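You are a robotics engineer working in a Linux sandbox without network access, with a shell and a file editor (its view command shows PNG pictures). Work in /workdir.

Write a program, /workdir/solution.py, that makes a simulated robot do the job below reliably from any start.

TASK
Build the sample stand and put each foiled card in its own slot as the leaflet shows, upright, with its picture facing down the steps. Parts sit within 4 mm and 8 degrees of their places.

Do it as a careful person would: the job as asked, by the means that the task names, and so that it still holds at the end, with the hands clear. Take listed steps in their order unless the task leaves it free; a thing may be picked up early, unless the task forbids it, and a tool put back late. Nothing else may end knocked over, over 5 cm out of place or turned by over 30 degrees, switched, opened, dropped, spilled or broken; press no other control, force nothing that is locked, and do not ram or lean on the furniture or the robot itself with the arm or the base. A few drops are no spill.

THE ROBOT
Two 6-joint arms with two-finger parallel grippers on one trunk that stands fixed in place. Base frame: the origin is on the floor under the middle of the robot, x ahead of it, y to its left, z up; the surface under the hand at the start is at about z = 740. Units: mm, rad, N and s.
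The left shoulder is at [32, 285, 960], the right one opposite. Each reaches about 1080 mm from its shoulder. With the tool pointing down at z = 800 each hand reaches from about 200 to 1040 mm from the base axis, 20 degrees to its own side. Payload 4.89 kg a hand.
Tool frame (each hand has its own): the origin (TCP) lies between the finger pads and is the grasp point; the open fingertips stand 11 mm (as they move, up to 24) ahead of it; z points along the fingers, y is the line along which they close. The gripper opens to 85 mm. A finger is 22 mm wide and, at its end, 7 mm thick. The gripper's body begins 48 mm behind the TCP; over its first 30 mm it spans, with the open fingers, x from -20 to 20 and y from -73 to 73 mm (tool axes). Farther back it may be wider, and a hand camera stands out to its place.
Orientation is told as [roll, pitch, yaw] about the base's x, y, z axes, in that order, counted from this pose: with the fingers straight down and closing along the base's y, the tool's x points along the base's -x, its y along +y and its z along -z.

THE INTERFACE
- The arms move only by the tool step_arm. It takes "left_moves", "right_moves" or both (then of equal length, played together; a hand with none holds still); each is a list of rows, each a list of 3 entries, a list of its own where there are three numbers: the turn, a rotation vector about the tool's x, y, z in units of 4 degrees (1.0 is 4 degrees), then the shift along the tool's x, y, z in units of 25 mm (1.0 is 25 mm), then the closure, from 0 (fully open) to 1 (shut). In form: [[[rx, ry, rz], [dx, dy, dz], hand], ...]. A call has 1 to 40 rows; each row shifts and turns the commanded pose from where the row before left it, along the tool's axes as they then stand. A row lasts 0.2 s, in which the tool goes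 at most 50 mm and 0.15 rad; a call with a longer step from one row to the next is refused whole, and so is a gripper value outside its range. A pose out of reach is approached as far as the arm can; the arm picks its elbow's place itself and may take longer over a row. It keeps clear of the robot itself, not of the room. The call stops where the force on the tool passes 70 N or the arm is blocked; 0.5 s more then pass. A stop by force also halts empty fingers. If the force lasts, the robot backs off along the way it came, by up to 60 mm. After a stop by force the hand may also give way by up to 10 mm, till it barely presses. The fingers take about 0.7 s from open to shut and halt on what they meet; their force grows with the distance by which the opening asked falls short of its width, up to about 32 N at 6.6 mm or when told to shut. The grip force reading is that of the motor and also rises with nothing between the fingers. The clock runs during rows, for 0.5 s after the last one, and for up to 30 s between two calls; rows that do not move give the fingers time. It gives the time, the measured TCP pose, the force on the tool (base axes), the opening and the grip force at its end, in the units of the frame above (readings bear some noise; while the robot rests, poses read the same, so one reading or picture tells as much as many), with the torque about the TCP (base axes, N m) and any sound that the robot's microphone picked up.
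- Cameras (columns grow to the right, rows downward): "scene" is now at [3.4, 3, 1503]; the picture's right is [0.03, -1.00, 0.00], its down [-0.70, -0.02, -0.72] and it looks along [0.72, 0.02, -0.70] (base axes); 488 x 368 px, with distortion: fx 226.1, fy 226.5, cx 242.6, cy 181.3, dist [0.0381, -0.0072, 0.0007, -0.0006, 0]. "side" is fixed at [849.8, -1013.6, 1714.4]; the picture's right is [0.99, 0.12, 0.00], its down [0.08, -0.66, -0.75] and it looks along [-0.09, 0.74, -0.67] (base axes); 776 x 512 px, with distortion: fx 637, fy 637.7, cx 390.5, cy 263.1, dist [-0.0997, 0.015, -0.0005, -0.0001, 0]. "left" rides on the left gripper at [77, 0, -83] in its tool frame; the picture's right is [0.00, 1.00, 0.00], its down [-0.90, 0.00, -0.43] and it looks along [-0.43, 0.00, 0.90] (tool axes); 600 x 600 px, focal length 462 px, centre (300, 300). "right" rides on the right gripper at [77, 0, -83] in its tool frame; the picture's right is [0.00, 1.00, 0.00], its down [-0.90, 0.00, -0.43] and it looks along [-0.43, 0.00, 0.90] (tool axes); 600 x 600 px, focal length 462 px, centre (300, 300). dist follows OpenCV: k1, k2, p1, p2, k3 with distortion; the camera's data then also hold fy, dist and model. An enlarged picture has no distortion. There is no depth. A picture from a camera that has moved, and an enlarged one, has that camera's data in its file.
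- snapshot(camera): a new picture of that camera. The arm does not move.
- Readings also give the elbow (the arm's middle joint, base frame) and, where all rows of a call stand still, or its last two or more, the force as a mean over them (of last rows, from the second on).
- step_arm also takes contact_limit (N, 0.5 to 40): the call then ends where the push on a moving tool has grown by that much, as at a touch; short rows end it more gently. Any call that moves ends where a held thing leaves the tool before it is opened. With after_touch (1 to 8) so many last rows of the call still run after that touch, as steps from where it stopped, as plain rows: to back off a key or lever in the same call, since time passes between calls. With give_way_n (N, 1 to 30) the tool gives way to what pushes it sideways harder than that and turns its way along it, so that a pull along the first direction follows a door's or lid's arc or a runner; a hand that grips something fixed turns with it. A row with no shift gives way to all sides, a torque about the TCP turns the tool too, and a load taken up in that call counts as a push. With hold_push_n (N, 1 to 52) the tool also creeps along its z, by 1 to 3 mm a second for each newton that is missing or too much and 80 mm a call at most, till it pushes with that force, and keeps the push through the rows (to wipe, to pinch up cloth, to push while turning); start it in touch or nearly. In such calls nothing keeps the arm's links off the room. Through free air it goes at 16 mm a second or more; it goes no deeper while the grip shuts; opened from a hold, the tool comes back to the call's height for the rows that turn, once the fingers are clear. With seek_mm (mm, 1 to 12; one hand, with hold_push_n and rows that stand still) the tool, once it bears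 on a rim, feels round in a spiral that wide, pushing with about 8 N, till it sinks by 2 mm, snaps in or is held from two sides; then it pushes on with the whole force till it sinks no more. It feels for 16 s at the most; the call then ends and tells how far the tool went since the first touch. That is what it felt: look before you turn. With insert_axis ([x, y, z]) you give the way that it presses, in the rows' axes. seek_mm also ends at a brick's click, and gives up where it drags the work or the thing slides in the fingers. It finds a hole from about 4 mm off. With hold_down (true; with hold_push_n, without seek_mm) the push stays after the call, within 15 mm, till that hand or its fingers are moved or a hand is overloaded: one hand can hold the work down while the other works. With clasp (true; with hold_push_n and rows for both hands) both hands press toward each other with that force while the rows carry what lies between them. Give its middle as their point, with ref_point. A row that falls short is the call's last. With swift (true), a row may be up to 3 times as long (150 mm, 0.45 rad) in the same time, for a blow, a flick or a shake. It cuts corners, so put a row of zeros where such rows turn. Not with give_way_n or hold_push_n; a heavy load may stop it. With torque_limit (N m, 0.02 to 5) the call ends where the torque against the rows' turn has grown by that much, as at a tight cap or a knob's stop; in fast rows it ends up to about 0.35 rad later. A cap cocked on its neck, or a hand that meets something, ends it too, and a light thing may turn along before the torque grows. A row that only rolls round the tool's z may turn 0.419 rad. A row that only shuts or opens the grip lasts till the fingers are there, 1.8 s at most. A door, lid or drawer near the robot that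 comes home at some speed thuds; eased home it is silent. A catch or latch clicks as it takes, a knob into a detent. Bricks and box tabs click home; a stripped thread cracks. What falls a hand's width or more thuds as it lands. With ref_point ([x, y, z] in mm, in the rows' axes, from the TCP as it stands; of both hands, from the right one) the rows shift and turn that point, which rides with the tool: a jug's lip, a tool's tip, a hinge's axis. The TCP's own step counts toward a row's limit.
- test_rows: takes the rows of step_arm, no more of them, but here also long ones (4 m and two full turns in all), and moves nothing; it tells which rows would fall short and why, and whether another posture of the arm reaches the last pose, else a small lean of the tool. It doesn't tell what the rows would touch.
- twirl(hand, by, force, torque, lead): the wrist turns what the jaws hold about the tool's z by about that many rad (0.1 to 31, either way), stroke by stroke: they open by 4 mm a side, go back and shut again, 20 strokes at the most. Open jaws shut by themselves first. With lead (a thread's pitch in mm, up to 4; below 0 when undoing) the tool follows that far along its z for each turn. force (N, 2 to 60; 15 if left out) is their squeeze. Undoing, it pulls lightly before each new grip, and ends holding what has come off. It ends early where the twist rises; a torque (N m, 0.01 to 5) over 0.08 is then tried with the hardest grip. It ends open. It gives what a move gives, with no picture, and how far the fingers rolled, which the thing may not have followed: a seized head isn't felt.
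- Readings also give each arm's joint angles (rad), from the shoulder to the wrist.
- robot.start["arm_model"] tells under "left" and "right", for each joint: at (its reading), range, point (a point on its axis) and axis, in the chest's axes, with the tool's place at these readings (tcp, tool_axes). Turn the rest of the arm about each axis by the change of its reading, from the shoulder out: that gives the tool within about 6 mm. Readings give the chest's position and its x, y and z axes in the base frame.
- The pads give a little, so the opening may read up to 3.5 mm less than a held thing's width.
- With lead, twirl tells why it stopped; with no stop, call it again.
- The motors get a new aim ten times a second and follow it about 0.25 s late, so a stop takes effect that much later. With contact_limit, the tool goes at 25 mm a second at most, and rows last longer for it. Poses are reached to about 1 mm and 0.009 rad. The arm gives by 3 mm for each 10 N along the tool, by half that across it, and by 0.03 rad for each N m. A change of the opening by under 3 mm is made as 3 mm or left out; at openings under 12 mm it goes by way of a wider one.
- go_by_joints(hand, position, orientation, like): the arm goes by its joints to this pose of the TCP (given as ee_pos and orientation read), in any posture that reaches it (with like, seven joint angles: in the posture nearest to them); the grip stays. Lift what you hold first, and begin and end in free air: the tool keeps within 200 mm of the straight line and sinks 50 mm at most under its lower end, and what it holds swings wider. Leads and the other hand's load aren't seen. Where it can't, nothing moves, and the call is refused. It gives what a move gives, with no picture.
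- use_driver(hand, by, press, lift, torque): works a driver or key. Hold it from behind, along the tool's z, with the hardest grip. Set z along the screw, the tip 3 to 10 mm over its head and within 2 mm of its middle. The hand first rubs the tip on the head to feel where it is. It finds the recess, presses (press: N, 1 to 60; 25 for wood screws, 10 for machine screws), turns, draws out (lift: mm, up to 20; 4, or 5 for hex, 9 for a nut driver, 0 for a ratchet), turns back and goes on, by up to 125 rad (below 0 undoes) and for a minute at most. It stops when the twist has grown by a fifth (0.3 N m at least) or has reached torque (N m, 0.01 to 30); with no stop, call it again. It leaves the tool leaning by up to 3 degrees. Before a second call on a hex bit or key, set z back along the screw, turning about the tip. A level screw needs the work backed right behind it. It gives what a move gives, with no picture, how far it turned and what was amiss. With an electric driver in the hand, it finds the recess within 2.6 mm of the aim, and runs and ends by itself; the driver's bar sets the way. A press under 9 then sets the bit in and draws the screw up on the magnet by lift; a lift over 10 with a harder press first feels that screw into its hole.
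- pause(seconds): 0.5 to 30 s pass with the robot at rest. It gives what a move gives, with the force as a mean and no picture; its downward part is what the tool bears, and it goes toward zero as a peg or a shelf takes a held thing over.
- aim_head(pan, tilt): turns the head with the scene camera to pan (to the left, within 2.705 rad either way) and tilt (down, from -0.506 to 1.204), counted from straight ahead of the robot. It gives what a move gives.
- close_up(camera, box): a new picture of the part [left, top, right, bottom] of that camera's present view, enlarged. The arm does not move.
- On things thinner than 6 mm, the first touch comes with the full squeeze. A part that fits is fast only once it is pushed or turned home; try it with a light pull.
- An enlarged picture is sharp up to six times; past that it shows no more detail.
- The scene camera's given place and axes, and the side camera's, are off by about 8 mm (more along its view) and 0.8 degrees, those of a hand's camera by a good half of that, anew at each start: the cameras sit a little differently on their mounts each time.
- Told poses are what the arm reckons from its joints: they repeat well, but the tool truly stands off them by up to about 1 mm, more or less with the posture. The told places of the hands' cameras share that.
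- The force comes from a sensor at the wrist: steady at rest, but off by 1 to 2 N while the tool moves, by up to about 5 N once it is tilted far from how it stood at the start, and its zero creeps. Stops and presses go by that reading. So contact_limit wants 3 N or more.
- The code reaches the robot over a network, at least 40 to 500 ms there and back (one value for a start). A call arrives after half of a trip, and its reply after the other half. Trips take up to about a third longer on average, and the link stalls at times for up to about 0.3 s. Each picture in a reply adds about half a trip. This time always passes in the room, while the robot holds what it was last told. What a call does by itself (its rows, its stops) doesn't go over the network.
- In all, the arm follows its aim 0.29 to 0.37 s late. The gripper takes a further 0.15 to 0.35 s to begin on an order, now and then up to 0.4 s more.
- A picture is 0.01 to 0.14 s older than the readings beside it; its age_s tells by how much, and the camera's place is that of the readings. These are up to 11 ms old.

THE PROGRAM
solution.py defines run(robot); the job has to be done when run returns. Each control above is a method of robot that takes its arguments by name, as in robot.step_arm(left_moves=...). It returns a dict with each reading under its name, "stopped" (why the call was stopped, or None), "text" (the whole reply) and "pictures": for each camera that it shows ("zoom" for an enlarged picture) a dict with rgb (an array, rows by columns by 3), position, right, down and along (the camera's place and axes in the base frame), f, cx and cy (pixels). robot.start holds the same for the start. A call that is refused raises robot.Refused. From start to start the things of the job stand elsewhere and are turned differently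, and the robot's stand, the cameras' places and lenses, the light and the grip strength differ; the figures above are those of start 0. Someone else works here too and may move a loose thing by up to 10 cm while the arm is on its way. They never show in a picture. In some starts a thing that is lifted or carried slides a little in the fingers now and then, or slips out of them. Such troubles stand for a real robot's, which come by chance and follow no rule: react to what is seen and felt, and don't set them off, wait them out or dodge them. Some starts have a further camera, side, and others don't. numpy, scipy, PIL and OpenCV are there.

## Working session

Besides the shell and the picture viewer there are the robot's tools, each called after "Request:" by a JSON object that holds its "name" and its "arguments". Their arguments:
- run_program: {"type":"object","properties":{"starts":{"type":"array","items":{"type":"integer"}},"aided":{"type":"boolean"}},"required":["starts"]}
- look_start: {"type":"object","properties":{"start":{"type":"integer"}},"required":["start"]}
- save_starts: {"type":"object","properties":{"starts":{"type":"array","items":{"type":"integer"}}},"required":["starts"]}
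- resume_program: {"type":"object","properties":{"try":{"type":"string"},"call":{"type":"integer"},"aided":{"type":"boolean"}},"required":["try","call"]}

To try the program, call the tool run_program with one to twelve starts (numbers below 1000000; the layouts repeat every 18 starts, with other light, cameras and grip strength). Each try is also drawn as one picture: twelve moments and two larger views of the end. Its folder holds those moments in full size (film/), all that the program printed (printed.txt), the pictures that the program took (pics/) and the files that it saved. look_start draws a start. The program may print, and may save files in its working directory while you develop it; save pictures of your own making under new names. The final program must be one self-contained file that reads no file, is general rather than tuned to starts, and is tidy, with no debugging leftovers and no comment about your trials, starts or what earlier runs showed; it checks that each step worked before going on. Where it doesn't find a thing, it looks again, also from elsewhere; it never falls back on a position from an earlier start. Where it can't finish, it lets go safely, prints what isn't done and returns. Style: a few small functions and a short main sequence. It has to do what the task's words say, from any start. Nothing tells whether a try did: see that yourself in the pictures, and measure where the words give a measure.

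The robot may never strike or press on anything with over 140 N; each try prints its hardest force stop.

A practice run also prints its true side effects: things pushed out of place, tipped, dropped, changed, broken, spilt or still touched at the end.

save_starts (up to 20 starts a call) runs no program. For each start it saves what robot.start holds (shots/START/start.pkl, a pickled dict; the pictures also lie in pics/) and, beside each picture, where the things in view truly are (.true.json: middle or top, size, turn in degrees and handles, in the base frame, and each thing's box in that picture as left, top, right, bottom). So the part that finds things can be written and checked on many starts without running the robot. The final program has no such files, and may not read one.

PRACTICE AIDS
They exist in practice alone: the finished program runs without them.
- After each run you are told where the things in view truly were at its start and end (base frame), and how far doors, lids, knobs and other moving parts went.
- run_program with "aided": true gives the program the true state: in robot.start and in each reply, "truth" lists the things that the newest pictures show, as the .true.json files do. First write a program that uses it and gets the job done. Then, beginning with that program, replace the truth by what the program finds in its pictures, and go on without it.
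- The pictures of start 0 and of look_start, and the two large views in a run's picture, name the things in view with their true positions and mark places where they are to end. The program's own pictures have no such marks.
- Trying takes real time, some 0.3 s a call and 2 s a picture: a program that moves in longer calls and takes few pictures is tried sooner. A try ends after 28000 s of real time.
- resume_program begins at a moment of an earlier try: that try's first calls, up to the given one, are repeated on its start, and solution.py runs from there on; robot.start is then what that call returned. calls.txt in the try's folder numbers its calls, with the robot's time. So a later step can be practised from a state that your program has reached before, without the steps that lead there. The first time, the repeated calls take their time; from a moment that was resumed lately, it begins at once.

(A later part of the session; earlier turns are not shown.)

```bash
cd /workdir && cp core.py core_v7.py && wc -l core.py devhook.py && cat core.py | sed -n 1,420p
```

```text
 1334 core.py
  109 devhook.py
 1443 total
"""Builds the stepped sample stand and fills it with the nine foiled cards.

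Lengths are in mm, angles in degrees, poses are 4 x 4 matrices. A part's own frame has its origin in
the middle of its underside, x along its length, y across it (the way the fingers close) and z up.
"""
import functools
import itertools
from collections import Counter

import cv2
import numpy as np
from numpy.linalg import inv, norm
from scipy.ndimage import gaussian_filter, gaussian_filter1d, maximum_filter1d, median_filter
from scipy.optimize import linear_sum_assignment
from scipy.spatial import cKDTree
from scipy.spatial.transform import Rotation

# The leaflet's arrangement: rows from the lowest step up, each from left to right as seen from the front.
LEAFLET = ((("cream", "flower"), ("blue", "star"), ("black", "wreath")),
           (("black", "star"), ("cream", "wreath"), ("blue", "flower")),
           (("blue", "wreath"), ("black", "flower"), ("cream", "star")))
TABLE_Z = 740.0
GROOVE, PEG, SLOT = 10.0, 11.0, 12.0     # how deep a cheek, a rail and a card go in
TOUCH = 3.5                              # the force (N) that counts as a touch
LIFT = 35.0                              # takes a part clear of its socket
STEPS = ((-44, 30), (0, 56), (44, 82))   # a cheek's pegs: place along it, height of the tread
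PEG_SPAN, SLOT_PITCH = 105.0, 64.0
RACK_SLOTS = [(x, y) for y in (-222, -308) for x in (-100, -50, 0, 50, 100)]


class Trouble(Exception):
    """A step did not work out."""


# ---------------------------------------------------------------- geometry

def shift(x=0.0, y=0.0, z=0.0):
    pose = np.eye(4)
    pose[:3, 3] = x, y, z
    return pose


def turn(x=0.0, y=0.0, z=0.0):
    pose = np.eye(4)
    pose[:3, :3] = Rotation.from_rotvec([x, y, z], degrees=True).as_matrix()
    return pose


def apply(pose, points):
    return np.asarray(points, float) @ pose[:3, :3].T + pose[:3, 3]


def spin_of(pose):
    return Rotation.from_matrix(pose[:3, :3]).as_rotvec(degrees=True)


def heading(direction):
    return np.degrees(np.arctan2(direction[1], direction[0]))


def frame(origin, y, z):
    """A pose from its origin, the direction of its y axis and roughly that of its z axis."""
    axes = np.array([np.cross(y, z), y, np.cross(np.cross(y, z), y)])
    pose = shift(*origin)
    pose[:3, :3] = axes.T / norm(axes, axis=1)
    return pose


def apart(a, b):
    """Distance and angle between two poses."""
    return norm(a[:3, 3] - b[:3, 3]), norm(spin_of(inv(a) @ b))


def solids(placed):
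    """Centres, axes and half sizes of the boxes in a list of (pose, boxes)."""
    return (np.vstack([apply(pose, boxes.mean(1)) for pose, boxes in placed]),
            np.vstack([np.tile(pose[:3, :3].T, (len(boxes), 1, 1)) for pose, boxes in placed]),
            np.vstack([(boxes[:, 1] - boxes[:, 0]) / 2 for _, boxes in placed]))


def gap(first, second):
    """A lower bound of the distance between two sets of solids, by separating axes."""
    (centre_a, axes_a, half_a), (centre_b, axes_b, half_b) = first, second
    a, b = np.broadcast_arrays(axes_a[:, None], axes_b[None])
    axes = np.concatenate([a, b, np.cross(a[:, :, :, None], b[:, :, None]).reshape(*a.shape[:2], 9, 3)], 2)
    axes /= np.maximum(norm(axes, axis=3, keepdims=True), 1e-6)
    spans = (abs(axes @ a.swapaxes(2, 3)) @ half_a[:, None, :, None]
             + abs(axes @ b.swapaxes(2, 3)) @ half_b[None, :, :, None])
    return (abs(axes @ (centre_b[None] - centre_a[:, None])[..., None]) - spans).max(2).min()


def entries(eye, rays, blockers):
    """For each solid and each ray from the eye, after how many of its lengths the ray enters; infinite if never."""
    result = []
    for centre, axes, half in zip(*blockers):
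        origin, ray = axes @ (eye - centre), axes @ rays.T + 1e-9
        near, far = (0.05 - half - origin)[:, None] / ray, (half - 0.05 - origin)[:, None] / ray
        enter, leave = np.minimum(near, far).max(0), np.maximum(near, far).min(0)
        result.append(np.where((enter < leave) & (leave > 0), enter, np.inf))
    return np.array(result)


def hidden(points, eye, blockers):
    """Which of the points lie behind one of the solids, seen from the eye."""
    return entries(eye, points - eye, blockers).min(0) < 1


# ---------------------------------------------------------------- models of the parts and the gripper

def box(x, y, length, width, bottom, top):
    return (x - length / 2, y - width / 2, bottom), (x + length / 2, y + width / 2, top)


def loop(corners):
    return list(zip(corners, corners[1:] + corners[:1]))


def rectangle(x, y, length, width, z):
    return loop([(x + i * length / 2, y + j * width / 2, z) for i, j in ((-1, -1), (1, -1), (1, 1), (-1, 1))])


def circle(x, radius, z):
    return loop([(x + radius * np.cos(a), radius * np.sin(a), z) for a in np.arange(10) * np.pi / 5])


def prism(profile, width):
    near, far = ([(x, y, z) for x, z in profile] for y in (-width / 2, width / 2))
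    return loop(near) + loop(far) + list(zip(near, far))


def block(length, width, height):
    return prism([(-length / 2, 0), (length / 2, 0), (length / 2, height), (-length / 2, height)], width)


class Shape:
    """Boxes that fill a thing, and points along its edges with the edges' directions."""

    def __init__(self, name, boxes, edges, spacing=2.5):
        self.name, self.boxes = name, np.array(boxes, float)
        self.size = np.ptp(self.boxes.reshape(-1, 3), axis=0)
        self.middle = np.array([0, 0, self.size[2] / 2])
        points, tangents = [], []
        for a, b in np.array(edges, float):
            count = max(2, round(norm(b - a) / spacing))
            points += [a + (b - a) * (i + 1) / (count + 1) for i in range(count)]
            tangents += [(b - a) / norm(b - a)] * count
        self.points, self.tangents = np.array(points), np.array(tangents)

    def filling(self, spacing=9):
        """A grid of points inside the shape, counted from its middle."""
        counts = np.maximum(np.rint(self.size / spacing), 1).astype(int)
        points = ((np.indices(counts).reshape(3, -1).T + 0.5) / counts - 0.5) * self.size
        inside = abs((points + self.middle)[:, None] - self.boxes.mean(1)) < np.ptp(self.boxes, axis=1) / 2
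        return points[inside.all(2).any(1)]


BOARD = Shape("board", [box(0, 0, 320, 720, 0, 12), box(0, -265, 250, 160, 12, 24)],
              rectangle(0, 0, 320, 720, 12), 8)
PLINTH = Shape("plinth", [box(0, 0, 156, 250, 0, 18)],
               block(156, 250, 18) + [e for y in (-PEG_SPAN, PEG_SPAN) for e in rectangle(0, y, 133.5, 13.5, 18)], 4)
CHEEK = Shape("cheek", [box(x / 2 + 22, 0, 88 - x, 12, 0, z) for x, z in STEPS]
              + [box(x, 0, 7, 7, z, z + 11) for x, z in STEPS],
              prism([(-66, 0), (66, 0), (66, 82), (22, 82), (22, 56), (-22, 56), (-22, 30), (-66, 30)], 12))
RAIL = Shape("rail", [box(0, 0, 234, 20, 0, 18)],
             block(234, 20, 18) + circle(-PEG_SPAN, 3.85, 18) + circle(PEG_SPAN, 3.85, 18)
             + [e for i in (-1, 0, 1) for e in rectangle(i * SLOT_PITCH, 0, 56.2, 3.3, 18)])
CARD = Shape("card", [box(0, 0, 55, 2, 0, 75)],
             block(55, 2, 75) + [((-20, 1, z), (20, 1, z)) for z in (18.6, 20.8)])   # with the foiled underline
OPEN_PADS = Shape("pads", [box(0, 0, 1, 1, -70, -69)],
                  [((11.5, s * y, -22), (11.5, s * y, 4)) for s in (-1, 1) for y in (44.15, 49.25)]
                  + [((-5.5, s * 42.6, 9.75), (6.5, s * 42.6, 9.75)) for s in (-1, 1)], 0.6)
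TABLE = np.array([box(1000, 0, 1000, 2000, TABLE_Z - 50, TABLE_Z)])
DEPTH = {CHEEK: GROOVE, RAIL: PEG, CARD: SLOT}
SAG = {CHEEK: 12, RAIL: 0, CARD: 30}   # room for a carried part to slide down in the fingers
APPROACH = {CHEEK: 64, RAIL: 24, CARD: 62}   # how far the fingers back off to be clear of a part
SEEN = {CHEEK: 0.5, RAIL: 0.62, CARD: 0.38}   # the least share of its edges by which a part counts as seen
SEEN_HELD = {CHEEK: 0.35, RAIL: 0.6, CARD: 0.45}
FLIPS = {CARD: [turn(), turn(z=180), turn(y=180), turn(x=180)], RAIL: [turn(x=a) for a in (0, 90, 180, 270)]}
PLACES = ([(CHEEK, side) for side in (-1, 1)] + [(RAIL, step) for step in range(3)]
          + [(CARD, step, slot) for step in range(3) for slot in range(3)])
DOWN = turn(y=180)
HAND_CAMERA = shift(77, 0, -83) @ turn(y=-25.5) @ turn(z=90)


def fingertip(opening):
    """How far the fingertips stand ahead of the TCP."""
    return np.sqrt(57.5 ** 2 - (opening / 2 - 5.6) ** 2) - 33.5


def gripper_boxes(opening):
    """The gripper in its tool frame: exact pads, and the rest with a margin."""
    tip, inner = fingertip(opening), opening / 2
    boxes = [box(0, 0, 84, 84, -260, -72), box(0, 0, 44, 138 + opening / 6, -100, -46),
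             box(70, 0, 66, 34, -125, -76), box(-50, 0, 30, 40, -140, -90)]
    for side in (-1, 1):
        boxes += [box(0, side * (inner + 3.5), 22, 7, tip - 36, tip),
                  box(0, side * (inner + 10), 18, 8, tip - 36, tip - 10),
                  box(0, side * (inner + 11), 40, 20, tip - 50, tip - 35),
                  box(0, side * (inner + 21), 44, 36, -50, tip - 45)]
    return np.array(boxes)


def gripper(*openings):
    """The gripper at these openings as a load: a list of (pose in the tool frame, boxes)."""
    return [(np.eye(4), gripper_boxes(opening)) for opening in set(openings)]


class Thing:
    """A part or a camera's mount. While a hand holds it, its pose counts in that hand's tool frame."""

    def __init__(self, shape, pose, holder=None):
        self.shape, self.pose, self.holder = shape, pose, holder
        self.pivot = np.eye(4)     # the frame in which it is likely to move
        self.label = None          # a card's colour and motif
        self.origin = pose         # where it was picked up
        self.grasped = None        # how it lay in the fingers then

    def moved(self, pose, change):
        return pose @ self.pivot @ change @ inv(self.pivot)

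    def world(self, view=None):
        if self.holder is None:
            return self.pose
        return (view.tools[self.holder] if view else self.holder.pose) @ self.pose


# ---------------------------------------------------------------- pictures

class View:
    """A picture, the camera that took it, and how the hands stood."""

    def __init__(self, picture, base, mount, hands):
        self.rgb = picture["rgb"][..., :3].astype(np.float32)
        self.image = 16 * np.sqrt(self.rgb + 5)
        self.focal, self.centre = picture["f"], np.array([picture["cx"], picture["cy"]]) - 0.5
        self.base, self.mount = base, mount
        self.outdated = None   # a thing that may have shifted since
        self.tools = {hand: hand.pose for hand in hands}
        self.grippers = [(hand.pose, gripper_boxes(hand.opening)) for hand in hands]

    @property
    def camera(self):
        return self.base @ self.mount.pose

    def project(self, points):
        local = apply(inv(self.camera), points)
        return local[..., :2] / np.maximum(local[..., 2:], 1) * self.focal + self.centre

    def contains(self, pixels, margin=3):
        return ((pixels > margin) & (pixels < np.array(self.rgb.shape[1::-1]) - 1 - margin)).all(-1)

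    def rays(self):
        """The lines of sight through every third pixel of every third row, in the base frame."""
        rows, columns = np.mgrid[1:self.rgb.shape[0]:3, 1:self.rgb.shape[1]:3]
        flat = (np.dstack([columns, rows]) - self.centre) / self.focal
        return np.dstack([flat, np.ones(rows.shape)]) @ self.camera[:3, :3].T

    def blockers(self, things):
        """Whatever may hide an edge; the box round the camera itself does not."""
        own = [(pose, boxes[~((abs(apply(inv(pose), self.camera[:3, 3]) - boxes.mean(1))
                               < np.ptp(boxes, axis=1) / 2 + 8).all(1))]) for pose, boxes in self.grippers]
        return solids([(t.world(self), t.shape.boxes) for t in things] + own)


def sample(image, pixels):
    pixels = np.clip(pixels, -9, 9999).astype(np.float32)
    return cv2.remap(image, pixels[..., 0], pixels[..., 1], cv2.INTER_LINEAR)


def edge_lines(view, thing, chosen=slice(None)):
    """Where a thing's edge points should be in a view: in space, in pixels, and the normals there."""
    pose, shape = thing.world(view), thing.shape
    points = apply(pose, shape.points[chosen])
    pixels = view.project(points)
    along = view.project(points + 0.1 * shape.tangents[chosen] @ pose[:3, :3].T) - pixels
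    return points, pixels, along[:, ::-1] * (1, -1) / (norm(along, axis=1, keepdims=True) + 1e-9)


def clear_edges(view, things):
    """For each thing, its edge points that are in sight and not crowded by another edge; of a card, the outline counts."""
    points, pixels, normals = (np.vstack(part) for part in zip(*(edge_lines(view, t) for t in things)))
    owner = np.repeat(np.arange(len(things)), [len(t.shape.points) for t in things])
    pads, card, stale = np.array([(t.shape is OPEN_PADS, t.shape is CARD, t is view.outdated) for t in things])[owner].T
    good = view.contains(pixels) & ~stale
    good[good] = pads[good] | ~hidden(points[good], view.camera[:3, 3], view.blockers(things))
    middles = view.project([apply(t.world(view), t.shape.boxes[0].mean(0)) for t in things])
    outward = abs(((pixels - middles[owner]) * normals).sum(1))
    pairs = np.flatnonzero(good)[cKDTree(pixels[good]).query_pairs(8, output_type="ndarray")]
    i, j = np.vstack([pairs, pairs[:, ::-1]]).T
    across = abs(((pixels[i] - pixels[j]) * normals[i]).sum(1))
    crowded = (abs((normals[i] * normals[j]).sum(1)) > 0.97) & (across > 0.9) & (across < 2.8)
    good[i[crowded & ~(card[i] & (owner[i] == owner[j]) & (outward[i] > outward[j]))]] = False
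    return {thing: np.flatnonzero(good[owner == k]) for k, thing in enumerate(things)}


def rarity(normals):
    """Weights for edge points that give each direction of edge about the same say."""
    return 1 / (15 + (abs(normals @ normals.T) > 0.85).sum(1))


def best_slide(strength, offsets, normals, reach):
    """How far each edge moves under the shift in the picture that lays the most edges on strong ones."""
    answer = maximum_filter1d(strength / (strength + 8), 3 + 2 * int(reach / 8), axis=1)
    steps = np.linspace(-reach, reach, 2 * int(min(reach, 20)) + 3)
    slides = np.array([s for s in itertools.product(steps, steps) if np.hypot(*s) <= reach])
    columns = np.rint((slides @ normals.T - offsets[0]) / (offsets[1] - offsets[0])).astype(int)
    scores = answer[np.arange(len(normals)), columns] @ rarity(normals) * (1 - 0.12 * norm(slides, axis=1) / reach)
    return normals @ slides[scores.argmax()]


def match_edges(view, thing, chosen, reach):
    """The picture's edges within reach (mm) of the model's: which points have one, where, its normal and strength."""
    points, pixels, normals = edge_lines(view, thing, chosen)
    reach = max(reach * view.focal / np.median(norm(points - view.camera[:3, 3], axis=1)), 1.0)
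    offsets = np.arange(-np.ceil(reach) - 5, np.ceil(reach) + 5.1, 0.5)
    across = pixels[:, None] + normals[:, None] * offsets[:, None]
    profile = sum(sample(view.image, across + k * normals[:, None, ::-1] * (1, -1)) for k in (-1, 0, 1)) / 3
    strength = 2 * norm(gaussian_filter1d(profile, 1.3, axis=1, order=1), axis=2) * view.contains(across)
    expected = best_slide(strength, offsets, normals, reach) if reach > 2.5 else np.zeros(len(pixels))
    left, peak, right = strength[:, :-2], strength[:, 1:-1], strength[:, 2:]
    gate = max(1.5, reach / 5)
    worth = peak * np.exp(-0.5 * ((offsets[1:-1] - expected[:, None]) / gate) ** 2)
    worth *= (peak >= left) & (peak > right) & (left * right > 0)
    pick = np.arange(len(pixels)), worth.argmax(1)
    bend = np.minimum(left[pick] - 2 * peak[pick] + right[pick], -1e-6)
    found = offsets[1:-1][pick[1]] + 0.25 * (left[pick] - right[pick]) / bend
    good = worth[pick] > 2.5
    return chosen[good], (pixels + normals * found[:, None])[good], normals[good], peak[pick][good], gate


def edge_terms(view, thing, match, loose):
    """The misses of matched edges in pixels, and how they change as each of the loose things moves."""
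    chosen, found, normals = match[:3]
    to_camera = inv(view.camera) @ thing.world(view)
    local = apply(to_camera, thing.shape.points[chosen])
    flat = local[:, :2] / local[:, 2:]
    misses = ((flat * view.focal + view.centre - found) * normals).sum(1)
    slope = np.c_[normals, -(normals * flat).sum(1)] * view.focal / local[:, 2:]
    changes = np.zeros((len(chosen), len(loose), 6))
    for k, item in enumerate(loose):
        if item is thing:
            own, arms = slope @ (to_camera @ thing.pivot)[:3, :3], apply(inv(thing.pivot), thing.shape.points[chosen])
            changes[:, k] = np.c_[own, np.radians(np.cross(arms, own))]
        elif item is view.mount:
            changes[:, k] = -np.c_[slope, np.radians(np.cross(local, slope))]
    return misses, changes.reshape(len(chosen), 6 * len(loose))


def fit(views, things, loose, anchors=(), reaches=(4, 1.5, 0)):
    """Moves the loose things and mounts until the models' edges lie on those in the views.

    loose gives each one's doubt along and about its own axes; anchors are matched but stay as they are.
    Returns for each matched thing the share of its visible edges that the views bear out.
    """
    stiffness = np.concatenate(list(loose.values())) ** -2.0
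    first, state = [item.pose for item in loose], np.zeros(len(stiffness))
    matched = [item for item in (*loose, *anchors) if item.shape]
    for reach in reaches:
        sight = {view: clear_edges(view, things) for view in views}
        matches = [(view, t, match_edges(view, t, sight[view][t], reach))
                   for view in views for t in matched if len(sight[view][t]) > 8]
        for slack in (4, 2, 1, 1, 1):
            normal, pull = np.diag(stiffness), stiffness * state
            for view, thing, match in matches:
                misses, changes = edge_terms(view, thing, match, loose)
                weights = 0.5 / (1 + (misses / (slack * match[4] / 3)) ** 2)
                normal, pull = normal + changes.T * weights @ changes, pull + changes.T @ (weights * misses)
            state = state - np.linalg.solve(normal, pull)
            for item, pose, change in zip(loose, first, state.reshape(-1, 6)):
                item.pose = item.moved(pose, shift(*change[:3]) @ turn(*change[3:]))
    hits, totals = dict.fromkeys(matched, 0), dict.fromkeys(matched, 0)
    for view, thing, match in matches:
        chosen = sight[view][thing]
        weights = rarity(edge_lines(view, thing, chosen)[2])
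        borne_out = (abs(edge_terms(view, thing, match, loose)[0]) < 1) * np.clip(match[3] / 6 - 0.5, 0, 1)
        hits[thing] += weights[np.isin(chosen, match[0])] @ borne_out
        totals[thing] += weights.sum()
    return {t: hits[t] / max(0.8, totals[t]) for t in matched}


def around(step):
    return [shift(x, y) for x in (0, -step, step) for y in (0, -step, step)]


def search(views, things, loose, changes, reaches=(8, 3, 1.5, 0)):
    """Fits once for each change to the first loose thing's starting pose; keeps the best fit and returns its share."""
    thing, first, results = next(iter(loose)), [item.pose for item in loose], []
    for change in changes:
        thing.pose = thing.moved(first[0], change)
        share = fit(views, things, loose, reaches=reaches)[thing]
        results.append((share - 0.03 * bool(results), [item.pose for item in loose]))
        for item, pose in zip(loose, first):
            item.pose = pose
    share, poses = max(results, key=lambda result: result[0])
    for item, pose in zip(loose, poses):
        item.pose = pose
    return share


# ---------------------------------------------------------------- finding things

CHANCE = np.random.default_rng(0)
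CELL = 2.0
GRID = np.stack(np.meshgrid(np.arange(480, 1160, CELL), np.arange(-560, 560, CELL), indexing="ij"), -1)


def warmth(rgb):
    return (rgb[..., 0] - rgb[..., 2]) / (rgb[..., 0] + rgb[..., 2] + 1)


def slab(mask, shape, z):
    """A slab of that shape, laid where the mask best fills its rim and leaves its surroundings free."""
    size, found = mask.shape[::-1], []
    for yaw in np.arange(-45, 45, 1.5):
        warp = cv2.getRotationMatrix2D((size[0] / 2, size[1] / 2), yaw, 1)
        turned = cv2.warpAffine(mask.astype(np.float32), warp, size, flags=cv2.WARP_INVERSE_MAP)
        inner, edge, outer = (cv2.boxFilter(turned, -1, np.rint((shape.size[1::-1] + rim) / CELL).astype(int) | 1,
                                            normalize=False) for rim in (-40, 0, 40))
        _, score, _, at = cv2.minMaxLoc((2 * edge - inner - outer) * CELL ** 2 / (40 * shape.size[:2].sum()))
        found.append((score, yaw, (warp @ (*at, 1))[::-1] * CELL + GRID[0, 0]))
```

```bash
cd /workdir && cat devhook.py && cat ed.py && ls runs | tail -20 && cat runs/022*/printed.txt | tail -40 && cat runs/023*/printed.txt | tail -40
```

```text
# ================= development harness (not part of the final program) =================
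import pickle as _pickle, time as _time, traceback as _tb
np.set_printoptions(precision=2, suppress=True, linewidth=170)
class _Rec:
    def __init__(s, robot):
        s._r = robot; s.start = robot.start; s.Refused = robot.Refused; s.log = [('start', {}, s._strip(robot.start))]
    def _strip(s, r):
        r = dict(r)
        if 'pictures' in r:
            r['pictures'] = {c: {**p, 'rgb': cv2.imencode('.png', np.ascontiguousarray(p['rgb']), [cv2.IMWRITE_PNG_COMPRESSION, 1])[1]} for c, p in r['pictures'].items()}
        return r
    def __getattr__(s, name):
        f = getattr(s._r, name)
        def call(**k):
            r = f(**k); s.log.append((name, k, s._strip(r)))
            if r.get('stopped'): print('   #%d STOP' % (len(s.log) - 1), r['stopped'].replace('the force on the tool changed by as much as was asked', 'touch').split('; the commanded')[0])
            for line in r['text'].splitlines():
                if any(w in line.lower() for w in ('sound', 'heard', 'thud', 'click', 'seek', 'felt')): print('   #%d' % (len(s.log) - 1), line)
            return r
        return call
def _p(pose):
    return '%s %s' % (pose[:3, 3], Rotation.from_matrix(pose[:3, :3]).as_euler('xyz', degrees=True))
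_fit = fit; _cur = [None]; _FITHOOK = [None]
_quiet = [0]
_search = search
def search(views, things, loose, *a, **k):
    thing = next(iter(loose)); before = thing.pose; _quiet[0] += 1
    try: out = _search(views, things, loose, *a, **k)
    finally: _quiet[0] -= 1
    d = inv(before @ thing.pivot) @ thing.pose @ thing.pivot
    print('   #%d search(%d views) %s%s %.2f d=%s' % (len(_cur[0].log) - 1 if _cur[0] else -1, len(views), thing.shape.name, '*' if thing.holder else '', out, ' '.join('%.2f' % v for v in np.r_[d[:3, 3], spin_of(d)])))
    if _FITHOOK[0]: _FITHOOK[0](views, things, {thing: None}, (), {thing: out})
    return out
_seated = seated
def seated(bench, place, part):
    middle = shift(z=part.shape.size[2] / 2); out = _seated(bench, place, part); d = apart(part.pose @ middle, seat(bench, place) @ middle)
    if d[0] < 20: print('   SEATED', describe(place), out, '%.2f mm %.2f deg' % d, (part.pose @ middle)[:3, 3])
    return out
_turn_to_marks = turn_to_marks
def turn_to_marks(views, part, things):
    before = part.pose; _turn_to_marks(views, part, things)
    if apart(before, part.pose)[1] > 1 and part in things[:-1]: print('   FLIPPED', part.shape.name, part.label, spin_of(inv(before) @ part.pose))
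def fit(views, things, loose, anchors=(), *a, **k):
    if _quiet[0]: return _fit(views, things, loose, anchors, *a, **k)
    before = {t: t.pose for t in loose}
    out = _fit(views, things, loose, anchors, *a, **k)
    txt = []
    for t in loose:
        d = inv(before[t] @ t.pivot) @ t.pose @ t.pivot
        txt.append('%s%s %.2f d=%s' % (t.shape.name if t.shape else 'cam', '*' if t.holder else '', out.get(t, 0), ' '.join('%.2f' % v for v in np.r_[d[:3, 3], spin_of(d)])))
    if len(txt) > 5: txt = txt[:1] + [' '.join('%.2f' % v for v in out.values())]
    print('   #%d fit(%d views)' % (len(_cur[0].log) - 1 if _cur[0] else -1, len(views)), ' | '.join(txt))
    if _FITHOOK[0]: _FITHOOK[0](views, things, loose, anchors, out)
    return out
_survey = survey
def survey(bench):
    _survey(bench)
    if isinstance(bench.robot, _Rec): cv2.imwrite('leaflet.png', bench.watch(apply(bench.board.pose, (260, -110, 170)), 330).rgb[..., ::-1].astype(np.uint8))
    else:
        n = len(bench.robot.log)
        if bench.robot.all[n][0] == 'close_up': bench.robot.close_up()
    for h in bench.hands: print('SURVEY mount', h.name, _p(inv(HAND_CAMERA) @ h.mount.pose))
    print('SURVEY head', _p(bench.head))
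    for t in bench.things: print('SURVEY', t.shape.name, t.label, _p(t.pose))
_look_again = look_again
def look_again(bench):
    _look_again(bench)
    for t in bench.loose(CHEEK, RAIL, CARD): print('AGAIN', t.shape.name, t.label, apply(t.pose, t.shape.middle), 'normal', t.pose[:3, 1], 'up', t.pose[:3, 2])
    print('AGAIN lacking', [l or s.name for s, l in lacking(bench)], 'built', len(bench.built))
def _h(hold): return 'tips %s dir %s' % (np.round(apply(hold, (0, 0, 24))), hold[:3, 2])
_pick = pick
def pick(bench, part, hand, hold, tool):
    print('PLAN', part.shape.name, part.label, part.pose[:3, 3], hand.name, 'tool z', tool[:3, 2], 'x', tool[:3, 0], _h(hold), 'spare %.0f' % hand.spare(tool))
    _pick(bench, part, hand, hold, tool)
_hand_over = hand_over
def hand_over(bench, part, taker, hold):
    print('HANDOVER from', _h(inv(part.pose)), 'to', taker.name, _h(hold))
    _hand_over(bench, part, taker, hold)
_feel = Bench.feel
def feel(self, hand, pose, *a, **k):
    z0 = hand.pose[:3, 3]; out = _feel(self, hand, pose, *a, **k); r = _cur[0].log[-1][2]
    print('   #%d feel went %s left %.2f F %s T %s' % (len(_cur[0].log) - 1, hand.pose[:3, 3] - z0, out, r[hand.name + '_contact_force'], r[hand.name + '_torque']), _miss())
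    return out
Bench.feel = feel
_grip = Bench.grip
def grip(self, hand, opening):
    _grip(self, hand, opening); r = _cur[0].log[-1][2]
    print('   #%d grip %.0f -> %.1f  %.1f N  F %s' % (len(_cur[0].log) - 1, opening, hand.opening, r[hand.name + '_gripper_force'], r[hand.name + '_contact_force']))
Bench.grip = grip
_nudged = nudged
def nudged(hand, part, goal):
    feet = [(x * min(part.shape.size[0] / 2, PEG_SPAN), 0, 0) for x in (-1, 1)]
    _last[:] = hand, part, goal, feet
    return _nudged(hand, part, goal)
_last = []
def _miss():
    if not _last or not _last[1].holder: return ''
    hand, part, goal, feet = _last
    m = apply(inv(goal) @ part.world(), feet) - feet
    return 'miss %.2f | %.2f %.2f' % (m[0, 0], m[0, 1], m[1, 1])
_run = run
def run(robot):
    rec = _cur[0] = _Rec(robot); t0 = _time.process_time()
    try: _run(rec)
    except Exception: print(_tb.format_exc())
    finally:
        print('\n' * 3 + ' ' * 2000 + '\ncpu', round(_time.process_time() - t0, 1), 'calls', len(rec.log))
        _pickle.dump(rec.log, open('log.pkl', 'wb'))
class Ed:
    def __init__(s,f='core.py'): s.f=f; s.s=open(f).read()
    def rep(s,a,b,cnt=1):
        assert s.s.count(a)==cnt,(a,s.s.count(a)); s.s=s.s.replace(a,b)
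    def between(s,a,b,new):
        i=s.s.index(a); j=s.s.index(b,i) if b else len(s.s); s.s=s.s[:i]+new+s.s[j:]
    def save(s):
        open(s.f,'w').write(s.s); open('solution.py','w').write(open('core.py').read()+open('devhook.py').read())
012_start2017
012_start2018
012_start2019
012_start2020
012_start2021
012_start2022
012_start2023
012_start2024
012_start2025
013_start2021
014_start2019
015_start2022
016_start2018
017_start2019
018_start2021
019_start2023
020_start2020
021_start2019
022_start2019
023_start2021
   #59 feel went [ 17.2   0.3 -61.4] left 0.52 F [0.8, 0.4, 0.4] T [-0.05, 0.13, 0.01] 
   #60 grip 0 -> 12.2  41.7 N  F [0.4, 0.7, 0.2]
   #64 fit(2 views) plinth 0.92 d=0.40 -0.43 0.14 -0.11 -0.04 -0.05 | cam 0.00 d=0.01 0.03 0.01 -0.01 0.01 0.00
   #64 search(2 views) cheek* 0.78 d=-0.00 -0.00 0.29 -0.00 0.00 0.00
   #64 fit(2 views) cheek* 0.85 d=-0.00 -0.03 -0.09 -0.20 0.00 0.07 | plinth 0.92 d=-0.04 0.06 0.01 0.00 -0.01 0.03 | cam 0.00 d=-0.02 0.06 0.08 0.00 -0.01 0.00
   #66 feel went [ -0.2  -0.1 -14.5] left 0.49 F [0.6, 0.3, 0.0] T [-0.01, 0.13, 0.02] miss 29.91 | -294.54 -294.53
   #68 fit(3 views) plinth 0.91 d=0.03 -0.14 -0.07 -0.06 0.02 -0.06 | cam 0.00 d=0.01 0.01 -0.02 -0.01 0.01 0.00
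   #68 fit(3 views) cheek* 0.84 d=-0.00 0.02 -0.12 -0.04 0.00 0.01 | plinth 0.91 d=0.00 0.01 -0.04 -0.01 -0.02 0.01 | cam 0.00 d=-0.02 0.03 0.05 -0.00 -0.00 0.01
   #69 feel went [ 0.1  0.  -1.3] left 0.32 F [0.4, 0.1, -0.2] T [-0.01, 0.09, 0.02] miss 0.03 | 0.30 0.34
   #70 feel went [-0.3 -0.5 -1. ] left 1.16 F [0.6, 0.1, 0.1] T [-0.02, 0.13, 0.03] miss -0.27 | -0.61 -0.62
   #71 feel went [ 0.2 -0.1 -3.5] left 0.55 F [0.5, 0.5, -0.4] T [-0.06, 0.1, 0.01] miss -0.07 | -0.71 -0.72
   #72 feel went [ 0.3  0.5 -4.6] left 0.59 F [0.6, 0.5, -0.1] T [-0.04, 0.13, 0.03] miss 0.23 | -0.21 -0.22
   #73 feel went [-0.1  0.1 -7.4] left 0.69 F [0.1, 0.1, 2.2] T [-0.03, -0.01, 0.0] miss 0.28 | -0.11 -0.12
   #74 grip 21 -> 21.3  0.0 N  F [0.4, 0.4, 0.5]
   #77 fit(2 views) cheek 0.88 d=-0.03 -0.32 0.30 0.27 -0.03 -0.24 | plinth 0.97 d=-0.53 0.14 0.08 -0.01 0.04 -0.11 | cam 0.00 d=-0.05 0.03 -0.15 -0.02 0.01 0.00
   SEATED right cheek True 1.05 mm 0.38 deg [ 813.04 -150.22  806.83]
PLAN cheek None [886.83 305.73 752.24] left tool z [-0.    0.01 -1.  ] x [-1.   -0.01  0.  ] tips [10.  0. 24.] dir [ 0.  0. -1.] spare 72
   #80 search(1 views) cheek 0.97 d=-0.50 -0.31 -0.17 -0.04 0.01 -0.09
   #82 feel went [  0.    0.8 -63.9] left 0.84 F [0.9, -1.4, 0.5] T [0.18, 0.14, 0.02] 
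   #83 grip 0 -> 12.2  42.3 N  F [1.5, -1.1, 0.4]
   #87 fit(2 views) plinth 0.88 d=1.13 0.03 -0.11 0.20 -0.03 0.17 | cam 0.00 d=-0.00 0.00 -0.04 0.01 0.01 -0.00
   #87 search(2 views) cheek* 0.66 d=-0.00 0.00 -0.02 -0.00 0.00 0.00
   #87 fit(2 views) cheek* 0.68 d=-0.00 0.01 -0.49 -0.09 0.00 0.02 | plinth 0.88 d=0.05 0.02 -0.09 0.06 -0.01 0.03 | cam 0.00 d=0.02 0.01 -0.01 -0.00 -0.00 0.00
   #89 feel went [  0.1   0.1 -14.9] left 0.37 F [1.0, -1.0, -0.7] T [0.14, 0.15, 0.02] 
   #91 fit(3 views) plinth 0.79 d=0.02 0.10 0.27 0.05 0.03 0.22 | cam 0.00 d=0.01 -0.02 -0.01 0.02 0.00 0.01
   #91 fit(3 views) cheek* 0.66 d=-0.00 0.01 -0.03 -0.01 0.00 -0.01 | plinth 0.80 d=-0.03 -0.02 -0.06 -0.12 -0.01 -0.14 | cam 0.00 d=-0.00 0.01 -0.03 -0.00 -0.00 0.00
   #92 feel went [ 0.   0.1 -1.8] left 0.22 F [1.2, -0.7, -0.4] T [0.1, 0.17, 0.03] miss -0.07 | -0.12 0.06
   #93 feel went [ 0.3 -0.2 -2.2] left 0.41 F [0.6, -1.0, -0.7] T [0.14, 0.1, 0.02] miss 0.23 | -0.32 -0.14
   #94 feel went [-1.7  0.2 -1.8] left 0.75 F [1.5, -1.0, -0.3] T [0.14, 0.21, 0.03] miss -1.18 | -0.12 0.06
   #95 feel went [ 0.7  0.1 -3.7] left 1.27 F [2.1, -0.7, 1.9] T [0.08, 0.22, 0.04] miss -0.53 | -0.02 0.16
   #96 STOP stopped in row 12 (left hand): touch
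   #96 feel went [ 0.1 -0.2 -8.5] left 0.61 F [1.0, -0.9, 0.6] T [0.12, 0.09, 0.0] miss -0.38 | -0.22 -0.04
   #97 grip 21 -> 21.3  0.0 N  F [0.2, -0.9, 0.1]
   #100 fit(2 views) cheek 0.83 d=-0.33 -0.17 0.38 -0.03 0.12 -0.04 | plinth 0.86 d=-0.21 -0.09 0.03 -0.09 0.07 -0.06 | cam 0.00 d=0.03 -0.01 -0.03 0.01 0.01 0.00
   SEATED left cheek True 0.49 mm 0.25 deg [812.59  59.95 806.61]



                                                                                                                                                                                                                                                                                                                                                                                                                                                                                                                                                                                                                                                                                                                                                                                                                                                                                                                                                                                                                                                                                                                                                                                                                                                                                                                                                                                                                                                                                                                                                                                                                                                                                                                                                                                                                                                                                                                                                                                                                                                                                
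cpu 48.6 calls 102
   #60 grip 0 -> 19.9  44.0 N  F [-0.2, -0.1, 0.8]
   #64 fit(2 views) cheek 0.91 d=-0.37 -0.39 -0.07 0.04 -0.04 -0.06 | cheek 0.75 d=-0.01 -0.21 -0.04 0.01 0.22 -0.17 | cam 0.00 d=0.02 0.01 -0.06 -0.00 0.02 0.01
   #64 search(2 views) rail* 0.89 d=-0.49 0.00 1.09 -0.00 -0.03 -0.00
   #64 fit(2 views) rail* 0.92 d=-0.00 0.08 -0.02 -0.04 0.09 -0.13 | cheek 0.98 d=0.50 0.01 -0.29 0.01 -0.06 -0.01 | cheek 0.86 d=-0.06 0.02 -0.08 0.00 0.23 -0.04 | cam 0.00 d=0.05 0.03 0.08 -0.00 -0.00 0.01
   #66 feel went [  0.3   0.1 -14.6] left 0.63 F [0.5, 0.1, -0.4] T [0.0, 0.08, 0.03] miss 42.59 | -294.84 -84.85
   #68 fit(3 views) cheek 0.93 d=0.23 0.13 -0.03 0.00 -0.05 -0.01 | cheek 0.82 d=-0.24 0.06 0.08 0.07 0.22 0.02 | cam 0.00 d=0.01 -0.02 -0.03 0.02 0.02 0.01
   #68 fit(3 views) rail* 0.92 d=-0.06 0.00 -0.02 -0.04 -0.07 0.00 | cheek 0.89 d=0.01 0.01 -0.02 0.01 -0.05 -0.01 | cheek 0.88 d=-0.14 0.00 -0.08 0.01 0.17 0.01 | cam 0.00 d=0.01 -0.00 -0.03 -0.00 -0.00 0.01
   #69 feel went [-0.1 -0.1 -2.3] left 0.33 F [0.7, 0.2, -0.3] T [-0.02, 0.12, 0.02] miss 0.17 | 0.44 -0.70
   #70 feel went [-0.1  0.  -2.1] left 0.14 F [0.5, 0.4, -0.7] T [-0.06, 0.08, 0.03] miss 0.17 | -0.31 0.23
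   #71 feel went [ 0.2  0.  -0.9] left 0.22 F [0.9, 0.5, -0.7] T [-0.07, 0.13, 0.03] miss 0.17 | -0.51 0.03
   #72 feel went [ 0.  -0.2 -5.3] left 0.29 F [0.8, 0.4, -0.7] T [-0.06, 0.12, 0.03] miss -0.03 | -0.51 0.03
   #73 STOP stopped in row 12 (left hand): touch
   #73 feel went [-0.3  0.  -7.5] left 1.73 F [0.7, 0.3, 0.5] T [-0.07, 0.08, 0.02] miss -0.03 | -0.21 0.33
   #74 grip 29 -> 29.0  0.0 N  F [0.4, 0.4, 0.1]
   #77 fit(2 views) rail 0.99 d=0.13 0.14 -0.13 -0.29 0.09 -0.01 | cheek 0.97 d=0.06 -0.04 -0.06 0.02 -0.03 -0.02 | cheek 0.94 d=0.15 -0.11 -0.01 -0.13 0.03 -0.03 | cam 0.00 d=0.02 -0.02 -0.02 0.01 0.02 0.01
   SEATED rail of step 1 True 0.68 mm 0.24 deg [769.38 -45.12 799.65]
PLAN rail None [762.89 206.05 752.61] left tool z [-0.13 -0.04 -0.99] x [ 0.95  0.29 -0.13] tips [-0.  0.  4.] dir [-0.13  0.   -0.99] spare 154
   #79 search(1 views) rail 0.98 d=0.77 -0.58 -0.01 0.01 -0.03 0.00
   #81 feel went [ -4.1  -1.2 -23.8] left 0.59 F [0.5, 0.6, 0.7] T [-0.08, 0.08, 0.02] 
   #82 grip 0 -> 19.9  44.0 N  F [0.4, 0.3, 0.7]
   #86 fit(2 views) cheek 0.92 d=0.33 0.60 -0.22 -0.14 0.23 -0.07 | cheek 0.93 d=0.43 0.54 0.02 -0.08 0.04 0.04 | cam 0.00 d=-0.03 -0.02 -0.02 0.02 -0.01 0.00
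   #86 search(2 views) rail* 0.87 d=0.00 0.00 0.27 -0.00 0.08 -0.00
   #86 fit(2 views) rail* 0.95 d=0.04 0.14 -0.10 -0.01 -0.13 -0.16 | cheek 0.92 d=-0.11 0.01 -0.07 0.02 0.13 -0.00 | cheek 0.93 d=0.07 -0.04 -0.01 -0.01 0.01 -0.01 | cam 0.00 d=-0.01 -0.03 0.01 0.00 0.00 0.01
   #88 feel went [  1.3   0.3 -14. ] left 0.79 F [0.6, 0.7, 0.2] T [-0.07, 0.08, 0.02] 
   #90 fit(3 views) cheek 0.95 d=-0.06 0.01 -0.06 0.01 0.07 -0.01 | cheek 0.87 d=-0.47 0.15 -0.11 0.00 0.01 -0.06 | cam 0.00 d=-0.02 -0.01 0.01 0.01 -0.02 0.01
   #90 fit(3 views) rail* 0.95 d=0.35 0.02 -0.27 -0.00 -0.04 0.00 | cheek 0.95 d=-0.09 0.01 0.00 0.02 0.09 0.00 | cheek 0.92 d=-0.12 0.01 -0.15 -0.02 0.02 -0.02 | cam 0.00 d=-0.00 0.01 0.05 -0.02 -0.00 -0.00
   #91 feel went [-1.1 -0.1 -2. ] left 0.14 F [0.5, 0.5, -0.2] T [-0.05, 0.07, 0.01] miss -0.18 | -0.20 0.52
   #92 feel went [-0.1  0.  -2.1] left 0.14 F [0.3, 0.2, -0.1] T [-0.02, 0.06, 0.02] miss -0.18 | -0.18 0.59
   #93 feel went [ 0.   0.1 -1. ] left 1.00 F [0.3, 0.0, -0.1] T [0.02, 0.04, 0.03] miss -0.14 | -0.59 0.16
   #94 feel went [ 0.1 -0.1 -6.4] left 0.80 F [0.7, 0.3, -0.1] T [-0.03, 0.14, 0.0] miss -0.24 | -0.69 0.06
   #95 STOP stopped in row 11 (left hand): touch
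   #95 feel went [-0.2  0.  -6.7] left 1.53 F [0.5, 0.2, 0.8] T [-0.13, 0.1, 0.01] miss -0.26 | -0.44 0.27
   #96 grip 29 -> 29.0  0.0 N  F [0.2, -0.1, 0.4]
   #99 fit(2 views) rail 0.98 d=0.39 -0.15 -0.21 0.07 -0.02 0.05 | cheek 1.00 d=-0.57 0.14 -0.04 0.04 -0.11 0.10 | cheek 0.90 d=-0.12 0.07 0.03 0.02 0.12 0.04 | cam 0.00 d=-0.01 -0.01 0.02 -0.00 -0.02 0.01
   SEATED rail of step 2 True 0.56 mm 0.72 deg [813.91 -44.34 825.31]



                                                                                                                                                                                                                                                                                                                                                                                                                                                                                                                                                                                                                                                                                                                                                                                                                                                                                                                                                                                                                                                                                                                                                                                                                                                                                                                                                                                                                                                                                                                                                                                                                                                                                                                                                                                                                                                                                                                                                                                                                                            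                                    
cpu 60.9 calls 101
```

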